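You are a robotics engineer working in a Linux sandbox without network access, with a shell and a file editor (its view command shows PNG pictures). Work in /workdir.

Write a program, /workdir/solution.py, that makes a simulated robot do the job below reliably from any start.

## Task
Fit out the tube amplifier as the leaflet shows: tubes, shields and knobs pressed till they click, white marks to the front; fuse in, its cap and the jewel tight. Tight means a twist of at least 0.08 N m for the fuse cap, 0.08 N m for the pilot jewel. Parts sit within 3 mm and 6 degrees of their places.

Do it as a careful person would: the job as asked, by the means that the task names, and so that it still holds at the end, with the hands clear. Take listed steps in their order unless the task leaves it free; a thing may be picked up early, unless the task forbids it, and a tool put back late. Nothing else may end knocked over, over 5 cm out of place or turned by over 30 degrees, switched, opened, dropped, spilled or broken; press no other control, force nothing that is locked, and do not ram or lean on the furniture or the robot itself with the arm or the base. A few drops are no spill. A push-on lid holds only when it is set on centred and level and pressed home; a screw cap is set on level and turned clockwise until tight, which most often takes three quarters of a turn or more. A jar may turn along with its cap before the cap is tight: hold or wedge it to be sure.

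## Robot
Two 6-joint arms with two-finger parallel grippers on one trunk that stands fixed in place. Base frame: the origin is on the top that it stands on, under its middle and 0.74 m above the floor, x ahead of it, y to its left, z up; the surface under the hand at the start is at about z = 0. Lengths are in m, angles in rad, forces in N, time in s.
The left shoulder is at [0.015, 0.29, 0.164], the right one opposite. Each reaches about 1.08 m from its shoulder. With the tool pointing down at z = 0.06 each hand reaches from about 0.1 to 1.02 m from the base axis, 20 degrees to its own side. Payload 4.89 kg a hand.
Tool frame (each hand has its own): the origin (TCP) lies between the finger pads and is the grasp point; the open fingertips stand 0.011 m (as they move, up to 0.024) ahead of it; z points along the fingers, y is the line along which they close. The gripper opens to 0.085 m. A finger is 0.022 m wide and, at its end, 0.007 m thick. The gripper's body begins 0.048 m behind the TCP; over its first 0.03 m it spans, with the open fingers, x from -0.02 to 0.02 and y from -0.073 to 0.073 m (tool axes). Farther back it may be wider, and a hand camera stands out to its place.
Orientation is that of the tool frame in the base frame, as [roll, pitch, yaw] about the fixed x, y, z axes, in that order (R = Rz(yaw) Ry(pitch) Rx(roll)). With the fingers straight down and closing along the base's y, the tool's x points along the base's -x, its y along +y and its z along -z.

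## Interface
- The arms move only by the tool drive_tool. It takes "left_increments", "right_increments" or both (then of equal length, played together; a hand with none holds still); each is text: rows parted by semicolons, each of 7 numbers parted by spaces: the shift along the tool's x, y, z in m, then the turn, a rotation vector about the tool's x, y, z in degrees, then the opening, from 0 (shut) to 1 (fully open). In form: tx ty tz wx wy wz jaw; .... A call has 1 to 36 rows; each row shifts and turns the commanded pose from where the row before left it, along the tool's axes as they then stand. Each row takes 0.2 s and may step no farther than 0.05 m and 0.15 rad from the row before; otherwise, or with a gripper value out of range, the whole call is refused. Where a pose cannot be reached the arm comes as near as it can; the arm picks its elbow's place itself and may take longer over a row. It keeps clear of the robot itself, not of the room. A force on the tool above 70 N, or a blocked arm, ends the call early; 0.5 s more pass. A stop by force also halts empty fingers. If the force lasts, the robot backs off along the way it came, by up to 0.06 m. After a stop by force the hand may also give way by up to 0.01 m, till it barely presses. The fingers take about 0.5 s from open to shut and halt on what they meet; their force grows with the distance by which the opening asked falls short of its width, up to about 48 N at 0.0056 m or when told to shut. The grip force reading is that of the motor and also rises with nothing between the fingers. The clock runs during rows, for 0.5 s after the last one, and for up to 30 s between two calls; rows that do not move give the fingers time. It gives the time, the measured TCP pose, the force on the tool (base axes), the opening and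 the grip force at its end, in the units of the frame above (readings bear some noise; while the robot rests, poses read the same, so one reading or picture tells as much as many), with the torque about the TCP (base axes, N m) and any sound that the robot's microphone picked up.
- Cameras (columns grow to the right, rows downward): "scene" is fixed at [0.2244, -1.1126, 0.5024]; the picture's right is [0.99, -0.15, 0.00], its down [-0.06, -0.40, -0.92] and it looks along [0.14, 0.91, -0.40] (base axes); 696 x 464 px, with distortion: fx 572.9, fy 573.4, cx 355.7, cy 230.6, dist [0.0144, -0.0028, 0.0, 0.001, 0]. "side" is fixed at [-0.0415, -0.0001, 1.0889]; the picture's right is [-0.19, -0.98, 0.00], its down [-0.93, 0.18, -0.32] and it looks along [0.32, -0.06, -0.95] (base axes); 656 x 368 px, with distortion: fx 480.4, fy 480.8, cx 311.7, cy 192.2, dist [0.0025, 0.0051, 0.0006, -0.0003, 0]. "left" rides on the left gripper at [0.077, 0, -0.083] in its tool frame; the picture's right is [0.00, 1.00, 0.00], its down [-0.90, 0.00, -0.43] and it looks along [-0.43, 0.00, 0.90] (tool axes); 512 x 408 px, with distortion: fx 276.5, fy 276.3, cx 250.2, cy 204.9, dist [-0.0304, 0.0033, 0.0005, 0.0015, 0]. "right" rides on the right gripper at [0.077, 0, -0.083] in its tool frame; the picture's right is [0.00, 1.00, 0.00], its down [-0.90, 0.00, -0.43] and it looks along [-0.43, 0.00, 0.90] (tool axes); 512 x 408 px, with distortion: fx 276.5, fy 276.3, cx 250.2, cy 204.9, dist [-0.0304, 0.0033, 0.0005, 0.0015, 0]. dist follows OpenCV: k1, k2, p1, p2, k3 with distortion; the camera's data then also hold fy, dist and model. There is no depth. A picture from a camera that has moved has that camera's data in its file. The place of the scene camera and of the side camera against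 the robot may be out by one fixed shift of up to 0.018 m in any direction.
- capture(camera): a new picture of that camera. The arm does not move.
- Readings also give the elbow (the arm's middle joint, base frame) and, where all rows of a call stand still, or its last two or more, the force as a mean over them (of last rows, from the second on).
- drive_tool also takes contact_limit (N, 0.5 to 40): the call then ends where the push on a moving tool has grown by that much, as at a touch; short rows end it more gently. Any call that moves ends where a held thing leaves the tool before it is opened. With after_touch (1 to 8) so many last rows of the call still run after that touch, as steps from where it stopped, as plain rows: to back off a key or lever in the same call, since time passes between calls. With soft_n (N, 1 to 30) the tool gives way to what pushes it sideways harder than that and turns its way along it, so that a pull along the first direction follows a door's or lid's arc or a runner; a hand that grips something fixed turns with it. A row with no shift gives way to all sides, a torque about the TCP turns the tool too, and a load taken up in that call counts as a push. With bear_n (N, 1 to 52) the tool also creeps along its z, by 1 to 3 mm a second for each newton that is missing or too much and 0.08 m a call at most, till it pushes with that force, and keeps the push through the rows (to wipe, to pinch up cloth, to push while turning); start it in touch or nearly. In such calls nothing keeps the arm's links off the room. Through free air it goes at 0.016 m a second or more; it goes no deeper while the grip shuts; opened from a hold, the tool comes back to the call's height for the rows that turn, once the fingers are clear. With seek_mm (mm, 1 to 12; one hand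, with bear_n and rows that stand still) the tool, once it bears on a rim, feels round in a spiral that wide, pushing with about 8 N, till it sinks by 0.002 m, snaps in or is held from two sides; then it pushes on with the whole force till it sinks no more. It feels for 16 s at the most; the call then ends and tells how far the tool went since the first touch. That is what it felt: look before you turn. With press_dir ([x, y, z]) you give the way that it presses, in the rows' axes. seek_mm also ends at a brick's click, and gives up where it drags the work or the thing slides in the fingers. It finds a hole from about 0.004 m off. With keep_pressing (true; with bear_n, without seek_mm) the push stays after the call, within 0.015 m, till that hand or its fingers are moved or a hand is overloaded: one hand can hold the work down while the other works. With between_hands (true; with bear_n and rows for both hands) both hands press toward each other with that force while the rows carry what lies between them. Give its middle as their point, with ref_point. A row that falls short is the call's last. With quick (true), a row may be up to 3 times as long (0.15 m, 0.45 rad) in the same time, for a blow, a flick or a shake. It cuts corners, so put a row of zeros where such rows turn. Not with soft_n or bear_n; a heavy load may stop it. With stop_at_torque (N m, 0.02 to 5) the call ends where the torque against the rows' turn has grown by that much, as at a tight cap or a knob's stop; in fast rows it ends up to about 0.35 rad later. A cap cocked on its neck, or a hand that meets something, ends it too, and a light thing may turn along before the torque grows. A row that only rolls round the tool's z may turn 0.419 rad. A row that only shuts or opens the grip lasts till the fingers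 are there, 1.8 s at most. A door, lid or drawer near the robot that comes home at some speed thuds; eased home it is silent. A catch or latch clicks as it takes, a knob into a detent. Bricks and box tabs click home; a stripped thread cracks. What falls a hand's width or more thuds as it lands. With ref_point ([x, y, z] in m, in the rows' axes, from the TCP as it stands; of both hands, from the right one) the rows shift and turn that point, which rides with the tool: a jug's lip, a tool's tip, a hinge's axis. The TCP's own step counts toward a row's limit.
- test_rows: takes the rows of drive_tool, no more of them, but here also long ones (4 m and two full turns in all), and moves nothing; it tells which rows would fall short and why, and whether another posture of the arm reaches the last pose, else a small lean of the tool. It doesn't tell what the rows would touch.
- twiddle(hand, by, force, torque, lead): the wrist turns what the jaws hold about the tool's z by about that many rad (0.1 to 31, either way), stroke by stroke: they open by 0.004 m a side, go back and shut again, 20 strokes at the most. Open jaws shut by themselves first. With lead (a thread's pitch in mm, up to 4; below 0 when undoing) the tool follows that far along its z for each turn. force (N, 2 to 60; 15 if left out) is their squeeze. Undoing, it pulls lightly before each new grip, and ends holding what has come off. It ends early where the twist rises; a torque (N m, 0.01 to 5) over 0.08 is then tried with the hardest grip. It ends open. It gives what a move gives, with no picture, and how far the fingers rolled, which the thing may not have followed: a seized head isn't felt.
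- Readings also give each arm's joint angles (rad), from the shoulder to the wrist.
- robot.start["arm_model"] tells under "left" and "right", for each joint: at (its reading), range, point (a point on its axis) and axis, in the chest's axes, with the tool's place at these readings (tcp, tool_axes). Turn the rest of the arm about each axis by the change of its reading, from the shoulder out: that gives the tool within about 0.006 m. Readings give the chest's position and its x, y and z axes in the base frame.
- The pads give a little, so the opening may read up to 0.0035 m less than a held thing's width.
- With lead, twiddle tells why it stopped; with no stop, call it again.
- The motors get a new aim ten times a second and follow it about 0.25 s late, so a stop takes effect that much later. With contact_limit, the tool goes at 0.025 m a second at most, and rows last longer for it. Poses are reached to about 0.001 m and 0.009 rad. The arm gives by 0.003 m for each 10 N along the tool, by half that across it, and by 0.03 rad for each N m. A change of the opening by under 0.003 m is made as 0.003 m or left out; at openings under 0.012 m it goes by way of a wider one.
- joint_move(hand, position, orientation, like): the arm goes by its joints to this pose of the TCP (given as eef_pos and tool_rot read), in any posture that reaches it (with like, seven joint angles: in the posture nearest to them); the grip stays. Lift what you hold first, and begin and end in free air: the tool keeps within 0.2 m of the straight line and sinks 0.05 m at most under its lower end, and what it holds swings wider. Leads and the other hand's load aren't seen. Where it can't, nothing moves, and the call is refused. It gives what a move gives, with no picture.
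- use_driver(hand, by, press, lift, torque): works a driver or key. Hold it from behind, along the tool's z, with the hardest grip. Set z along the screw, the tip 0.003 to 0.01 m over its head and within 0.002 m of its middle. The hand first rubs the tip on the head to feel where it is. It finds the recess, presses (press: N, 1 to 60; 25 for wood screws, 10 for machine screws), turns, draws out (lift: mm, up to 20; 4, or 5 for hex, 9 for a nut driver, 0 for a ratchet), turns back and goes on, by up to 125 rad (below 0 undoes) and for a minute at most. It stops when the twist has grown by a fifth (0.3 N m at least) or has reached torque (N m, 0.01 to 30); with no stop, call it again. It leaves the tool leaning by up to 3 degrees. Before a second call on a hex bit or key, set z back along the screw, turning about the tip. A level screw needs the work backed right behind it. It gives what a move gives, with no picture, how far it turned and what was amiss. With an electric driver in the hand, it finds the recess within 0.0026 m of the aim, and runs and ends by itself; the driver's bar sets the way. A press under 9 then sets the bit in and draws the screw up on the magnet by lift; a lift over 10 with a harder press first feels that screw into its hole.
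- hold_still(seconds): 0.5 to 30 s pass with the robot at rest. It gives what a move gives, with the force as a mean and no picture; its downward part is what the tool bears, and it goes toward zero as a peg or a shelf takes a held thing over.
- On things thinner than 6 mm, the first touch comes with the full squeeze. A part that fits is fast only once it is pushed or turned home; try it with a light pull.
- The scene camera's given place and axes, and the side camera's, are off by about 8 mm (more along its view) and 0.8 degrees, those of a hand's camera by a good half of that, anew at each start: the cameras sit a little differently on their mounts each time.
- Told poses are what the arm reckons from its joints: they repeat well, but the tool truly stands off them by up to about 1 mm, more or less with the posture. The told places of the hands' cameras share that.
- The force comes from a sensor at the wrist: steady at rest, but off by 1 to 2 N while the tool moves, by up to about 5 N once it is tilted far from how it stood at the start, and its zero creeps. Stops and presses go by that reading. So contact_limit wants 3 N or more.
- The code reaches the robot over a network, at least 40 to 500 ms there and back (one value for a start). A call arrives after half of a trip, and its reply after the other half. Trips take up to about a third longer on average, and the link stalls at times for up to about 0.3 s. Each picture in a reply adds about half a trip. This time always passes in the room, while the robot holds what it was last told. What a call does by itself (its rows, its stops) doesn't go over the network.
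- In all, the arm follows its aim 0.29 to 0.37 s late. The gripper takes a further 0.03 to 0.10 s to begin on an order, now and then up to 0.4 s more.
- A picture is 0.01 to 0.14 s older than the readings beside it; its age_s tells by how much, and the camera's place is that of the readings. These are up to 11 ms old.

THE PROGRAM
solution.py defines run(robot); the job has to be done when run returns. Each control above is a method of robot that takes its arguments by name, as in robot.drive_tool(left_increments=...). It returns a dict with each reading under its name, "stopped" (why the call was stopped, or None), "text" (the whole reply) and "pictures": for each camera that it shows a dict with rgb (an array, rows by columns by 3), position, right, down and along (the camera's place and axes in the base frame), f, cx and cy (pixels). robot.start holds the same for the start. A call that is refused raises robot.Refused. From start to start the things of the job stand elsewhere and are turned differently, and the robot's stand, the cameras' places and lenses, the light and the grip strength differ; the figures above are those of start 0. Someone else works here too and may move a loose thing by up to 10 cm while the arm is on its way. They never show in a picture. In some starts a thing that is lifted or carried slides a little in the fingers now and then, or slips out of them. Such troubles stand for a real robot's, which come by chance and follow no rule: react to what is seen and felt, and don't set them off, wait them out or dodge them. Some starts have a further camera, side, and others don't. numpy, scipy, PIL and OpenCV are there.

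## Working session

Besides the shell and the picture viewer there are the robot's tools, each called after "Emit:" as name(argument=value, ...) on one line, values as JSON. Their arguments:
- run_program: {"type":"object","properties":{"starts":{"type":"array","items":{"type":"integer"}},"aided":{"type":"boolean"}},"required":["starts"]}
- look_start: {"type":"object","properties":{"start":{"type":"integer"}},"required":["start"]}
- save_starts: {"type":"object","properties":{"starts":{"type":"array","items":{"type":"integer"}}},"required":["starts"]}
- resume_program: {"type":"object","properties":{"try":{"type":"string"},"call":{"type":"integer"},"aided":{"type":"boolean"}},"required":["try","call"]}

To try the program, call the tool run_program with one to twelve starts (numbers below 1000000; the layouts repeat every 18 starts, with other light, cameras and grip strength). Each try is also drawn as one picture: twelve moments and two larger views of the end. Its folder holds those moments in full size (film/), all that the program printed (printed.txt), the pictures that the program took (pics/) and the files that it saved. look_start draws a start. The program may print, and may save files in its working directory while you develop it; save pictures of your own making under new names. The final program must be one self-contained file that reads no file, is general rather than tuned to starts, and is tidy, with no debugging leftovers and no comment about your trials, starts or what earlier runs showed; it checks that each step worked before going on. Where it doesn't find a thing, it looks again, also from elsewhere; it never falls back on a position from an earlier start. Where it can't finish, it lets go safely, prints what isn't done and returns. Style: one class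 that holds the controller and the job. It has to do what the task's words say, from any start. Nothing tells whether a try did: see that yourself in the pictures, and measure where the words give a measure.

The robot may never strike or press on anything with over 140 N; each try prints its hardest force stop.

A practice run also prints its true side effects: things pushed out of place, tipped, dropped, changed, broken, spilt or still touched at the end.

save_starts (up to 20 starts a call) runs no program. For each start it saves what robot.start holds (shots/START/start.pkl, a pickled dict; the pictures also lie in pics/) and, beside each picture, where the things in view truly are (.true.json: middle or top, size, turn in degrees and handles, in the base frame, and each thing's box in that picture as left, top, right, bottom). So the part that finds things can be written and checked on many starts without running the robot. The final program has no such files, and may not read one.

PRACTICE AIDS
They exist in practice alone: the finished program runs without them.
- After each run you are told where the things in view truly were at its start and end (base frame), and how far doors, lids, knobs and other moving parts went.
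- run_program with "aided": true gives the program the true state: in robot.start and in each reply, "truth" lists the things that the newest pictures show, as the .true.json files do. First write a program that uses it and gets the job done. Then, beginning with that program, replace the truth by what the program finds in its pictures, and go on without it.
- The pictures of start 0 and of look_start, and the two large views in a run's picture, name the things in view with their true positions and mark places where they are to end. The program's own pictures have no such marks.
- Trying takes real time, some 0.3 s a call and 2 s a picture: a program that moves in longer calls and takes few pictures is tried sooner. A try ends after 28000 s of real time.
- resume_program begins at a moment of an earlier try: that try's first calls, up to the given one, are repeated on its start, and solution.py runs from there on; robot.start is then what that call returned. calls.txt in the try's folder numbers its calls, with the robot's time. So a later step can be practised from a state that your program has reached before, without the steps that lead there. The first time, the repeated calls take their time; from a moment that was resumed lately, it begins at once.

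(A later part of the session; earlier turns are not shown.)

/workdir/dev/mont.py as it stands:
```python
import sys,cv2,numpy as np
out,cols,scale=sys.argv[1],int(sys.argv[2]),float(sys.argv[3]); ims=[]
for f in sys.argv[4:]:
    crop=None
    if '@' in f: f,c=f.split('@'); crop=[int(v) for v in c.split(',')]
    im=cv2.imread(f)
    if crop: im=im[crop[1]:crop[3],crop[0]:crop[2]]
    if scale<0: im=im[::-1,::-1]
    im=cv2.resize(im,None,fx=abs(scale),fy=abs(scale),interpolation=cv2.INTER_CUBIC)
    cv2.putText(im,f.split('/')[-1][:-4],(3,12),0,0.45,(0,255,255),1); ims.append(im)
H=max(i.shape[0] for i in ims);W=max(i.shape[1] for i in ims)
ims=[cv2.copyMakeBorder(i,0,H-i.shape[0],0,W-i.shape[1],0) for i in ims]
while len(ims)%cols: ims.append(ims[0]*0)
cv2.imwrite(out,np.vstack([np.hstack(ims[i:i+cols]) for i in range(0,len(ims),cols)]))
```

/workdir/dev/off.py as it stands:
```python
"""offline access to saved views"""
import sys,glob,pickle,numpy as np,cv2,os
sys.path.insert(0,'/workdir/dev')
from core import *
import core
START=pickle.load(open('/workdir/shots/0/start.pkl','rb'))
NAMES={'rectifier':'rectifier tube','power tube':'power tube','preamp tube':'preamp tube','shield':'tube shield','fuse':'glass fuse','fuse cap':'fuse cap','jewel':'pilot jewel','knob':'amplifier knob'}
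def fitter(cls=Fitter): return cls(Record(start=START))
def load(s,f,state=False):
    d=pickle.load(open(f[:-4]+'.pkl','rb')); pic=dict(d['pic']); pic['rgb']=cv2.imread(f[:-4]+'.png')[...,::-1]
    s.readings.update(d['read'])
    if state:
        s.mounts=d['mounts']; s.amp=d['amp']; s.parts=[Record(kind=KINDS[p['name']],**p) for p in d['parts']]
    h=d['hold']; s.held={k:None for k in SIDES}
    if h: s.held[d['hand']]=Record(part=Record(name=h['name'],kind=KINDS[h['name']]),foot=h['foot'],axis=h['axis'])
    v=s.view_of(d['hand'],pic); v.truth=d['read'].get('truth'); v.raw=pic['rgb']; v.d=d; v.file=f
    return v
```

```bash
cd /workdir && cat runs/019_start33/log.txt | cut -c1-260 | head -50; grep -h -i -A3 'twiddle' runs/00[4-8]*/calls.txt | head -20; grep -l twiddle dev/e*.py
```

```text
rectifier tube 7
rectifier tube grip t 14.1 [0.3099, 0.4054, 0.0807] [-3.14, 0.003, -2.274] F [-1.3, -0.8, 3.7] T [0.08, 0.03, 0.0] open 0.0287 46.6 []
 touch t 22.3 [0.4169, 0.1559, 0.1345] [3.141, -0.003, -3.021] F [0.1, -1.0, 1.5] T [0.13, -0.02, 0.01] open 0.0287 47.1 ['stopped in row 13 (left hand): the force on the tool changed by as muc']
 bear t 25.1 [0.4167, 0.1559, 0.1335] [3.141, -0.003, -3.021] F [-5.2, 2.0, 25.5] T [0.15, 0.23, 0.01] open 0.0287 47.0 ['heard: snap']
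    [0.416, 0.156, 0.105] -83.0 0 [0.067, 0.143]
    [0.416, 0.156, 0.105] -83.0 0 [0.067, 0.143]
power tube -14
power tube grip t 35.9 [0.3748, 0.4046, 0.0946] [3.141, 0.0, -2.702] F [-0.4, -0.3, 0.3] T [0.03, -0.03, -0.01] open 0.0299 46.6 []
 touch t 43.8 [0.4157, 0.1, 0.1575] [-3.14, 0.0, 2.894] F [-0.3, -0.6, 1.5] T [0.05, -0.09, 0.0] open 0.0299 46.6 ['stopped in row 10 (left hand): the force on the tool changed by as muc']
 seek t 47.5 [0.4154, 0.1005, 0.1484] [-3.131, 0.01, 2.894] F [0.2, -1.2, 1.7] T [0.14, 0.02, 0.0] open 0.0299 46.7 ['the left tool went since the first touch: [-0.0003, 0.0004, -0.009]', 'stopped in row 2 (left hand): it sank and bears again, or is held from'
    [0.416, 0.1, 0.114] -104.0 1 [0.068, 0.16]
 bear t 50.5 [0.4158, 0.0999, 0.1473] [-3.135, 0.009, 2.897] F [-5.6, 2.8, 25.1] T [0.22, 0.27, 0.12] open 0.0299 46.1 ['heard: snap']
    [0.416, 0.1, 0.113] -104.0 0 [0.067, 0.159]
    [0.416, 0.1, 0.113] -104.0 0 [0.067, 0.159]
power tube 22
power tube grip t 60.9 [0.4401, 0.405, 0.0957] [3.138, 0.0, 2.091] F [0.0, -0.3, 1.2] T [0.05, -0.01, 0.01] open 0.0299 47.2 []
 touch t 69.0 [0.4158, 0.0439, 0.1586] [-3.14, 0.003, -2.76] F [-0.1, -0.5, 0.8] T [0.05, -0.06, 0.01] open 0.0299 46.9 ['stopped in row 9 (left hand): the force on the tool changed by as much']
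 seek t 86.4 [0.4152, 0.0474, 0.1583] [-3.098, 0.012, -2.745] F [6.0, -4.1, 7.1] T [-0.22, -0.34, 0.02] open 0.0299 46.9 ['the left tool went since the first touch: [-0.0007, 0.0036, -0.0003]']
    [0.416, 0.046, 0.123] -67.0 3 [0.076, 0.17]
 twist t 88.3 [0.4142, 0.0469, 0.1584] [-3.103, 0.021, -2.834] F [5.9, -4.2, 6.8] T [-0.27, -0.48, 0.05] open 0.0299 47.0 []
 twist t 89.9 [0.4145, 0.0472, 0.1571] [-3.101, 0.023, -2.899] F [6.5, -6.7, 1.2] T [-0.43, -0.51, 0.02] open 0.0299 47.1 []
 twist t 91.5 [0.4149, 0.0471, 0.1527] [-3.105, 0.017, -2.974] F [5.3, -6.9, 0.7] T [-0.41, -0.35, 0.04] open 0.0299 46.5 []
 twist t 93.1 [0.4147, 0.0468, 0.1498] [-3.107, 0.017, -3.044] F [4.9, -6.7, 3.4] T [-0.38, -0.31, 0.02] open 0.0299 47.4 []
    [0.416, 0.046, 0.114] -84.0 2 [0.068, 0.161]
 bear t 96.2 [0.4151, 0.0445, 0.1478] [-3.115, 0.017, -3.046] F [3.6, -12.7, 24.1] T [0.16, -0.19, -0.16] open 0.0299 47.3 ['heard: snap']
    [0.416, 0.044, 0.113] -84.0 0 [0.067, 0.159]
    [0.416, 0.044, 0.113] -84.0 0 [0.067, 0.159]
amplifier knob 8
amplifier knob grip t 113.1 [0.3605, -0.2004, 0.0409] [3.141, 0.0, 2.272] F [-0.4, -0.3, 0.8] T [0.05, -0.03, 0.02] open 0.0209 46.7 []
 touch t 122.2 [0.3003, 0.1935, 0.0994] [3.142, -0.002, -3.002] F [0.0, 0.1, 1.1] T [0.03, -0.02, 0.03] open 0.0209 46.3 ['stopped in row 11 (right hand): the force on the tool changed by as mu']
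 bear t 124.9 [0.3004, 0.1937, 0.0981] [3.142, 0.0, -3.002] F [-4.2, -7.3, 27.4] T [-0.12, 0.1, 0.02] open 0.0209 46.7 ['heard: snap']
    [0.3, 0.193, 0.079] -82.0 0 [0.069, 0.088]
    [0.3, 0.193, 0.079] -82.0 0 [0.069, 0.088]
amplifier knob -16
amplifier knob grip t 137.1 [0.2996, -0.1994, 0.0414] [-3.138, 0.002, -1.922] F [-0.1, -0.9, 0.8] T [0.11, 0.0, 0.02] open 0.0209 46.9 []
 touch t 145.6 [0.2995, 0.1314, 0.109] [-3.14, -0.003, 2.862] F [0.4, -0.7, 0.2] T [0.04, -0.05, 0.01] open 0.0209 47.2 ['stopped in row 8 (right hand): the force on the tool changed by as muc']
 seek t 148.2 [0.2999, 0.1317, 0.0999] [-3.142, 0.0, 2.864] F [0.3, -0.4, 1.5] T [0.03, 0.04, 0.04] open 0.0209 47.2 ['the right tool went since the first touch: [0.0001, 0.0001, -0.0085]', 'stopped in row 2 (right hand): it sank and bears again, or is held fr
    [0.3, 0.132, 0.08] -106.0 1 [0.07, 0.09]
 bear t 151.2 [0.3003, 0.1319, 0.0996] [-3.142, -0.001, 2.864] F [-4.2, -6.5, 26.0] T [-0.16, 0.17, 0.03] open 0.0209 47.0 []
    [0.3, 0.132, 0.08] -106.0 0 [0.07, 0.089]
    [0.3, 0.132, 0.08] -106.0 0 [0.07, 0.089]
amplifier knob 40
amplifier knob grip t 162.3 [0.2752, -0.1247, 0.0409] [-3.14, 0.002, -2.536] F [0.0, 0.0, 0.4] T [-0.02, 0.02, 0.02] open 0.0209 46.5 []
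 touch t 170.5 [0.3002, 0.0699, 0.0991] [3.14, 0.003, -2.445] F [-0.1, -0.4, 1.4] T [0.05, 0.0, 0.03] open 0.0209 46.7 ['stopped in row 11 (right hand): the force on the tool changed by as mu']
 bear t 173.3 [0.3002, 0.07, 0.0989] [-3.141, 0.005, -2.445] F [-4.9, -6.0, 25.3] T [-0.12, 0.08, 0.03] open 0.0209 46.2 []
    [0.3, 0.07, 0.08] -50.0 0 [0.07, 0.089]
    [0.3, 0.07, 0.08] -50.0 0 [0.07, 0.089]
regrip t 183.0 [0.2999, 0.1936, 0.0981] [3.14, -0.002, -3.14] F [0.3, 2.6, 0.3] T [0.18, -0.03, 0.02] open 0.0203 46.3 []
 turn t 184.1 [0.2999, 0.1936, 0.0981] [3.14, -0.001, 3.116] F [0.0, 0.4, 0.6] T [0.01, 0.01, -0.03] open 0.0203 46.7 ['stopped in row 2 (right hand): the torque grew by the amount asked; th']
    [0.3, 0.193, 0.079] -84.0 0 [0.069, 0.088]
123 231.0 s twiddle
124 232.7 s drive_tool
125 234.3 s drive_tool
126 234.6 s capture
--
143 354.7 s twiddle
144 355.9 s drive_tool
145 360.2 s drive_tool
146 360.4 s capture
dev/e3.py
```

```bash
cd /workdir/dev && rm -f /tmp/m.png && python crops.py 55 1.4 10 ../runs/022*/v*shieldL.png ../runs/022*/v*fusecapL.png && python t5.py | grep -v '^sv\|^knob\|^rect\|^power'
```

```text
shieldL-1 0.12@0.7 0.29@0.7 0.10@0.7 0.22@0.7 0.11@0.7 0.03@0.6 0.41@0.5 0.13@0.7
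shieldL1 0.56@0.5 1.20@0.7 0.14@0.6 0.55@0.7 0.22@0.6 1.08@0.7 1.06@0.7 0.46@0.7
fusecap1 0.03@0.9 0.05@0.9 0.09@0.9 0.04@0.9 0.03@0.9 0.02@0.9
```

View /tmp/m.png

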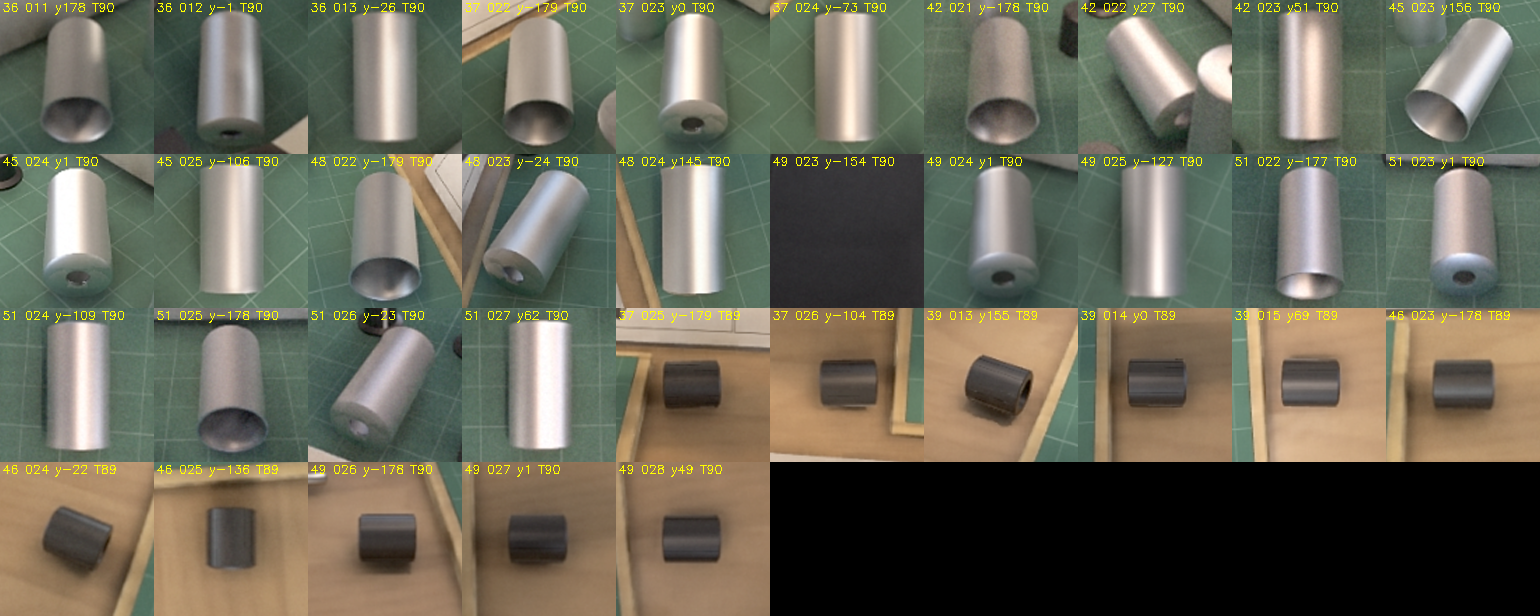

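```bash
cd /workdir && grep -n -i -B1 -A22 'def screw' dev/e[3-6].py | cut -c1-220 | head -70; for r in 006 007 008; do echo == $r; cat runs/${r}_start7/printed.txt runs/${r}_start7/log.txt 2>/dev/null | grep -i 'stroke\|twid\|cap\|jewel' | cut -c1-250 | tail -14; done
```

```text
== 006
== 007
== 008
```

```bash
cd /workdir && grep -l -i 'stop_at_torque' dev/e*.py runs/*/solution.py | head; ls runs/004_start7 runs/005_start7 runs/006_start7 runs/007_start7 runs/008_start7 | tr '\n' ' '; wc -c runs/00[3-9]*/printed.txt; grep -i -n 'torque' dev/e[2-6].py | cut -c1-250
```

```text
dev/e13.py
runs/006_start7/solution.py
runs/019_start33/solution.py
runs/004_start7: calls.txt film.png hand_front.pkl hand_front.png hand_front0.pkl hand_front0.png hand_front40.pkl hand_front40.png hand_side.pkl hand_side.png left0.pkl left0.png left1.pkl left1.png left10.pkl left10.png left11.pkl left11.png left2.pkl left2.png left3.pkl left3.png left4.pkl left4.png left5.pkl left5.png left6.pkl left6.png left7.pkl left7.png left8.pkl left8.png left9.pkl left9.png mount.pkl printed.txt right0.pkl right0.png right1.pkl right1.png right10.pkl right10.png right11.pkl right11.png right2.pkl right2.png right3.pkl right3.png right4.pkl right4.png right5.pkl right5.png right6.pkl right6.png right7.pkl right7.png right8.pkl right8.png right9.pkl right9.png shut.pkl shut.png solution.py  runs/005_start7: calls.txt done0.pkl done0.png done1.pkl done1.png done2.pkl done2.png done3.pkl done3.png done4.pkl done4.png done5.pkl done5.png done6.pkl done6.png done7.pkl done7.png film.png held0.pkl held0.png held1.pkl held1.png held2.pkl held2.png held3.pkl held3.png held4.pkl held4.png held5.pkl held5.png held6.pkl held6.png held7.pkl held7.png hover0.pkl hover0.png hover1.pkl hover1.png hover2.pkl hover2.png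 hover3.pkl hover3.png hover4.pkl hover4.png hover5.pkl hover5.png hover6.pkl hover6.png hover7.pkl hover7.png log.txt pre0.pkl pre0.png pre1.pkl pre1.png pre2.pkl pre2.png pre3.pkl pre3.png pre4.pkl pre4.png pre5.pkl pre5.png pre6.pkl pre6.png pre7.pkl pre7.png printed.txt solution.py  runs/006_start7: calls.txt film.png fuse.pkl fuse.png log.txt pilo.pkl pilo.png printed.txt solution.py  runs/007_start7: calls.txt film film.png log.txt pics printed.txt solution.py  runs/008_start7: calls.txt film film.png log.txt pics printed.txt solution.py  8372 runs/003_start0/printed.txt
10146 runs/004_start7/printed.txt
    0 runs/005_start7/printed.txt
    0 runs/006_start7/printed.txt
    0 runs/007_start7/printed.txt
    0 runs/008_start7/printed.txt
    0 runs/009_start7/printed.txt
18518 total
dev/e3.py:28:            b.upd(robot.twiddle(hand=h,by=12,force=15,torque=0.12,lead=1.0)); b.say(h,'twiddle')
```

```bash
cd /workdir && sed -n '/^def run/,$p' runs/006_start7/solution.py | cut -c1-200; cut -c1-210 runs/006_start7/log.txt | head -60; grep -A2 twiddle runs/005_start7/log.txt | cut -c1-500; rm -f /tmp/m.png; python dev/mont.py /tmp/m.png 4 -0.75 runs/005_start7/hover[0-7].png
```

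```text
def run(robot):
    b=B(robot); h='right'; b.jaw[h]=0
    o=np.array([0.26,0.305,0]); A=o+[0.05,-0.305,0]
    for f in (35,45):
        b.still(h,8,bear_n=f); b.say(h,f'bear{f}')
        if 'snap' in b.last['text']: break
    b.still(h,1,0.038/0.085); p,R=b.pose(h); b.go(h,[p[0],p[1],0.22],DOWN); print(truth(b,'tube shield',p,h)[:1])
    def pick(c,zg,w):
        b.drive(h,b.rows(h,[([c[0],c[1],0.22],DOWN,(w+0.02)/0.085),([c[0],c[1],zg+0.03],DOWN,None)]))
        b.go(h,[c[0],c[1],zg],DOWN,step=0.01); b.still(h,1,0); b.say(h,'grip'); b.go(h,[c[0],c[1],0.23],DOWN)
    for name,c,zg,s,zh in(('fuse cap',o+[0.107,-0.605,0],0.044,A+[-0.008,0.132,0],0.142),('pilot jewel',o+[0.069,-0.653,0],0.039,A+[-0.008,-0.132,0],0.115)):
        pick(c,zg,0.021); a=35
        b.drive(h,b.rows(h,[([s[0],s[1],0.23],rz(a)@DOWN,None),([s[0],s[1],zh+0.02],rz(a)@DOWN,None)]))
        b.go(h,[s[0],s[1],zh],rz(a)@DOWN,step=0.01)
        b.go(h,[s[0],s[1],zh-0.04],rz(a)@DOWN,step=0.003,contact_limit=4); b.say(h,'touch')
        for k in range(14):
            b.drive(h,[[0,0,0,0,0,2*a/10,0]]*10+[[0]*7]*3,bear_n=6,stop_at_torque=0.15); b.say(h,f'turn{k}'); st=b.last['stopped']
            if st: b.upd(robot.hold_still(seconds=0.5)); b.say(h,' hold')
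            b.still(h,1,0.029/0.085); b.say(h,' open')
            t=truth(b,name,s,h)[0]; print('   ',t['centre'],t['yaw'],t['tilt'],t['foot_top_z'])
            p,R=b.pose(h)
            if st and b.n>=2: break
            if st: b.n+=1
            b.go(h,p,rz(a)@DOWN); b.still(h,1,0)
        b.n=0
        b.go(h,[s[0],s[1],0.22],None); b.go(h,None,DOWN); b.cap(h,name[:4])
bear35 t 158.4 [0.3088, 0.0573, 0.1226] [-3.141, 0.007, 3.136] F [-1.7, -7.2, 30.3] T [-0.14, 0.11, -0.03] open 0.0299 49.9 []
bear45 t 160.9 [0.3095, 0.0579, 0.1004] [3.14, 0.009, 3.136] F [0.2, -4.6, 29.5] T [-0.13, -0.02, 0.0] open 0.0302 49.9 []
[{'name': 'tube shield', 'centre': [0.309, 0.057, 0.102], 'size': [0.03, 0.03, 0.055], 'yaw': 180.0, 'tilt': 0, 'foot_top_z': [0.074, 0.129]}]
grip t 171.2 [0.3665, -0.3, 0.0444] [-3.135, 0.0, -3.136] F [0.1, 0.1, 0.4] T [-0.04, -0.02, 0.0] open 0.0209 49.2 []
touch t 180.7 [0.3016, 0.1322, 0.121] [3.142, 0.002, -2.532] F [-0.3, 0.6, 0.7] T [-0.04, -0.06, 0.0] open 0.0209 49.6 ["stopped in row 10 (right hand): the force on the tool changed by as much as was asked; th
turn0 t 184.1 [0.3015, 0.1328, 0.1206] [3.141, -0.002, 2.534] F [-0.6, 1.9, 6.7] T [-0.08, 0.02, 0.02] open 0.0209 49.7 []
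 open t 185.8 [0.3015, 0.1328, 0.1206] [-3.14, -0.002, 2.534] F [-0.2, -0.4, -0.2] T [0.05, -0.04, 0.0] open 0.0288 0.1 []
    [0.302, 0.132, 0.101] -125.0 0 [0.088, 0.113]
turn1 t 193.6 [0.3013, 0.1331, 0.1179] [-3.14, -0.004, 2.529] F [-3.9, 2.3, 6.7] T [0.03, -0.02, 0.01] open 0.0209 49.7 []
 open t 195.2 [0.3013, 0.1331, 0.1178] [-3.14, -0.004, 2.527] F [-0.5, 0.0, -0.3] T [0.0, -0.08, -0.01] open 0.0295 0.0 []
    [0.302, 0.132, 0.101] 165.0 0 [0.088, 0.113]
turn2 t 203.0 [0.3016, 0.1328, 0.1142] [3.14, 0.006, 2.533] F [-1.0, 2.5, 6.4] T [-0.04, 0.07, -0.02] open 0.0209 49.8 []
 open t 204.8 [0.3016, 0.1328, 0.1142] [-3.14, 0.007, 2.532] F [-0.4, 0.3, -0.4] T [-0.04, -0.07, -0.01] open 0.0295 0.0 []
    [0.302, 0.132, 0.1] 95.0 0 [0.088, 0.113]
turn3 t 212.6 [0.3017, 0.1327, 0.1121] [3.138, 0.0, 2.534] F [-0.6, 2.6, 6.6] T [-0.12, -0.01, 0.01] open 0.0209 50.0 []
 open t 214.3 [0.3017, 0.1328, 0.1121] [3.138, 0.0, 2.534] F [0.1, 0.2, -0.1] T [-0.03, -0.01, -0.01] open 0.0295 0.0 []
    [0.302, 0.132, 0.1] 26.0 0 [0.088, 0.113]
turn4 t 222.1 [0.3013, 0.133, 0.1089] [3.142, 0.002, 2.529] F [-0.4, 2.6, 6.6] T [0.04, 0.0, -0.03] open 0.0205 49.9 []
 open t 223.7 [0.3013, 0.133, 0.1089] [3.141, 0.002, 2.527] F [-0.2, 0.0, 0.1] T [0.0, -0.03, -0.01] open 0.0292 0.0 []
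    [0.302, 0.132, 0.1] -43.0 0 [0.088, 0.113]
turn5 t 231.5 [0.3016, 0.1328, 0.1064] [3.14, -0.003, 2.534] F [0.2, 1.7, 6.5] T [-0.02, -0.01, -0.01] open 0.0202 49.8 []
 open t 233.2 [0.3016, 0.1329, 0.1063] [-3.14, -0.001, 2.534] F [-0.1, 0.2, -0.1] T [-0.02, -0.03, -0.01] open 0.0288 0.1 []
    [0.302, 0.132, 0.1] -110.0 0 [0.087, 0.112]
turn6 t 240.9 [0.3017, 0.1328, 0.1034] [3.14, -0.002, 2.531] F [-0.2, 1.1, 6.2] T [0.01, 0.01, -0.01] open 0.0202 50.0 []
 open t 242.6 [0.3017, 0.1329, 0.1034] [3.141, 0.0, 2.531] F [-0.2, 0.0, -0.1] T [-0.02, -0.06, -0.02] open 0.0288 0.1 []
    [0.302, 0.132, 0.1] 180.0 0 [0.087, 0.112]
turn7 t 250.3 [0.3014, 0.1333, 0.1005] [3.14, -0.002, 2.531] F [-3.6, 2.4, 6.1] T [-0.08, -0.06, 0.0] open 0.0202 49.8 []
 open t 252.0 [0.3014, 0.1333, 0.1004] [3.14, 0.0, 2.529] F [0.0, -0.4, -0.2] T [0.07, 0.01, -0.01] open 0.0288 0.0 []
    [0.303, 0.132, 0.099] 110.0 0 [0.087, 0.112]
turn8 t 259.7 [0.3011, 0.1335, 0.0977] [-3.14, -0.004, 2.537] F [-4.0, 0.4, 6.5] T [0.1, -0.01, 0.0] open 0.0202 49.7 []
 open t 261.4 [0.3011, 0.1335, 0.0977] [-3.14, -0.004, 2.541] F [-0.3, -0.3, -0.2] T [0.06, -0.06, -0.02] open 0.0288 0.0 []
    [0.303, 0.132, 0.099] 39.0 0 [0.087, 0.112]
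turn9 t 267.0 [0.301, 0.1315, 0.095] [3.142, 0.0, -2.585] F [-0.2, -0.1, 0.4] T [0.03, -0.02, -0.08] open 0.0202 49.7 ['stopped in row 3 (right hand): the torque grew by the amount asked; the commanded pose is 
 hold t 268.2 [0.301, 0.1315, 0.095] [3.141, 0.0, -2.583] F [0.1, -0.6, 0.2] T [0.13, -0.02, -0.03] open 0.0202 49.5 []
 open t 269.5 [0.301, 0.1315, 0.095] [3.141, 0.0, -2.583] F [-0.1, -0.3, -0.1] T [0.03, -0.02, -0.01] open 0.0288 0.1 []
    [0.303, 0.132, 0.099] 36.0 0 [0.087, 0.112]
turn10 t 273.4 [0.3004, 0.1313, 0.0948] [3.14, 0.003, -2.568] F [-0.1, 0.0, 0.2] T [0.03, 0.01, -0.12] open 0.0194 50.1 ['stopped in row 2 (right hand): the torque grew by the amount asked; the commanded pose i
 hold t 274.6 [0.3004, 0.1313, 0.0948] [3.14, 0.005, -2.564] F [0.3, -0.2, -0.1] T [0.0, -0.01, -0.03] open 0.0194 49.9 []
 open t 275.9 [0.3004, 0.1313, 0.0948] [-3.141, 0.005, -2.564] F [-0.1, 0.0, 0.0] T [0.01, -0.03, -0.01] open 0.0295 0.1 []
    [0.303, 0.132, 0.099] 35.0 0 [0.087, 0.112]
turn11 t 279.8 [0.3001, 0.1311, 0.0952] [3.14, 0.003, -2.567] F [-0.3, 0.5, -0.1] T [-0.04, -0.03, -0.12] open 0.0194 49.5 ['stopped in row 2 (right hand): the torque grew by the amount asked; the commanded pos
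 hold t 281.0 [0.3001, 0.1311, 0.0952] [3.14, 0.005, -2.566] F [0.2, 0.1, -0.2] T [-0.06, -0.05, -0.03] open 0.0194 49.7 []
 open t 282.3 [0.3001, 0.1311, 0.0952] [3.14, 0.005, -2.564] F [0.2, 0.3, 0.1] T [-0.04, 0.01, -0.01] open 0.0295 0.0 []
    [0.303, 0.132, 0.099] 33.0 0 [0.087, 0.112]
grip t 293.8 [0.3289, -0.3471, 0.0387] [3.138, 0.005, 3.14] F [-0.4, 0.5, 0.2] T [-0.06, -0.07, -0.01] open 0.0212 49.7 []
touch t 301.9 [0.3022, -0.1317, 0.099] [3.14, 0.001, -2.527] F [0.2, 0.2, 1.1] T [0.0, -0.01, -0.02] open 0.0212 50.1 ["stopped in row 8 (right hand): the force on the tool changed by as much as was asked; the 
turn0 t 305.0 [0.3022, -0.1312, 0.0987] [-3.14, 0.0, 2.543] F [0.8, 1.0, -0.2] T [-0.05, 0.08, -0.03] open 0.0209 49.6 ['stopped in row 12 (right hand): the torque grew by the amount asked; the commanded pose i
 hold t 306.3 [0.3022, -0.1312, 0.0987] [-3.14, 0.0, 2.543] F [0.7, 0.4, -0.2] T [-0.01, 0.01, -0.02] open 0.0209 49.6 []
 open t 307.6 [0.3005, -0.1314, 0.0993] [3.138, 0.003, 2.548] F [-6.0, -1.1, 2.6] T [0.13, -0.26, 0.12] open 0.0284 0.0 []
    [0.302, -0.132, 0.083] -143.0 0 [0.072, 0.095]
turn1 t 315.3 [0.3019, -0.1309, 0.0985] [-3.139, -0.004, 2.538] F [-1.7, -1.2, 6.0] T [0.18, -0.11, 0.0] open 0.0209 49.1 []
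 open t 317.0 [0.3002, -0.1309, 0.0988] [3.138, 0.0, 2.544] F [-4.6, -0.2, 1.2] T [0.06, -0.18, 0.12] open 0.0288 0.1 []
    [0.303, -0.132, 0.083] 146.0 0 [0.072, 0.094]
turn2 t 324.3 [0.3016, -0.1308, 0.0952] [-3.138, 0.004, 2.562] F [-0.7, 0.6, 0.5] T [-0.01, -0.19, -0.01] open 0.0212 49.7 ['stopped in row 12 (right hand): the torque grew by the amount asked; the commanded po
 hold t 325.6 [0.3016, -0.1309, 0.0952] [3.142, 0.003, 2.561] F [-0.8, -0.2, -0.2] T [0.07, -0.23, -0.01] open 0.0212 50.3 []
 open t 326.8 [0.3008, -0.1306, 0.0953] [-3.141, -0.005, 2.566] F [-3.1, -0.2, 0.2] T [0.11, -0.06, 0.1] open 0.0288 0.2 []
    [0.303, -0.132, 0.083] 77.0 0 [0.072, 0.094]
turn3 t 334.2 [0.3019, -0.1308, 0.095] [-3.133, 0.007, 2.559] F [-0.9, 0.0, 0.1] T [0.01, -0.17, -0.02] open 0.0216 49.5 ['stopped in row 12 (right hand): the torque grew by the amount asked; the commanded pose
 hold t 335.5 [0.3019, -0.1308, 0.095] [-3.133, 0.005, 2.56] F [-0.6, -0.2, 1.3] T [-0.03, -0.04, 0.01] open 0.0212 49.9 []
 open t 336.8 [0.3009, -0.1305, 0.0948] [-3.133, 0.005, 2.564] F [-2.7, 0.2, 0.3] T [0.05, -0.06, 0.08] open 0.0292 0.0 []
twiddle t 231.0 [0.3018, 0.1324, 0.1177] [-3.14, 0.003, -2.585] F [0.0, 0.0, -0.7] T [0.0, -0.01, -0.01] open 0.0317 0.1 ['fingers rolled: 12.008', 'strokes: 6']
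open t 232.7 [0.3017, 0.1324, 0.1177] [-3.14, 0.003, -2.585] F [0.2, 0.0, -0.4] T [0.01, 0.02, 0.0] open 0.0288 0.1 ["right joints allow a turn about the tool's z of: [2.618, -3.316]"]
[{'name': 'fuse cap', 'centre': [0.302, 0.132, 0.099], 'size': [0.021, 0.021, 0.025], 'yaw': -60.0, 'tilt': 0, 'foot_top_z': [0.087, 0.112]}]
--
twiddle t 354.7 [0.3073, -0.1246, 0.1159] [-3.126, 0.002, -0.901] F [0.0, 0.4, -0.1] T [-0.05, -0.01, -0.02] open 0.0 40.3 ['fingers rolled: 3.875', 'strokes: 6', 'stopped: the grip shut on nothing']
open t 355.9 [0.3072, -0.1247, 0.1164] [-3.126, 0.002, -0.901] F [-1.0, -0.7, 1.7] T [-0.03, -0.04, -0.02] open 0.0292 0.1 ["right joints allow a turn about the tool's z of: [4.712, -1.222]"]
[{'name': 'pilot jewel', 'centre': [0.322, -0.121, 0.083], 'size': [0.022, 0.021, 0.022], 'yaw': -4.0, 'tilt': 0, 'foot_top_z': [0.071, 0.094]}]
```

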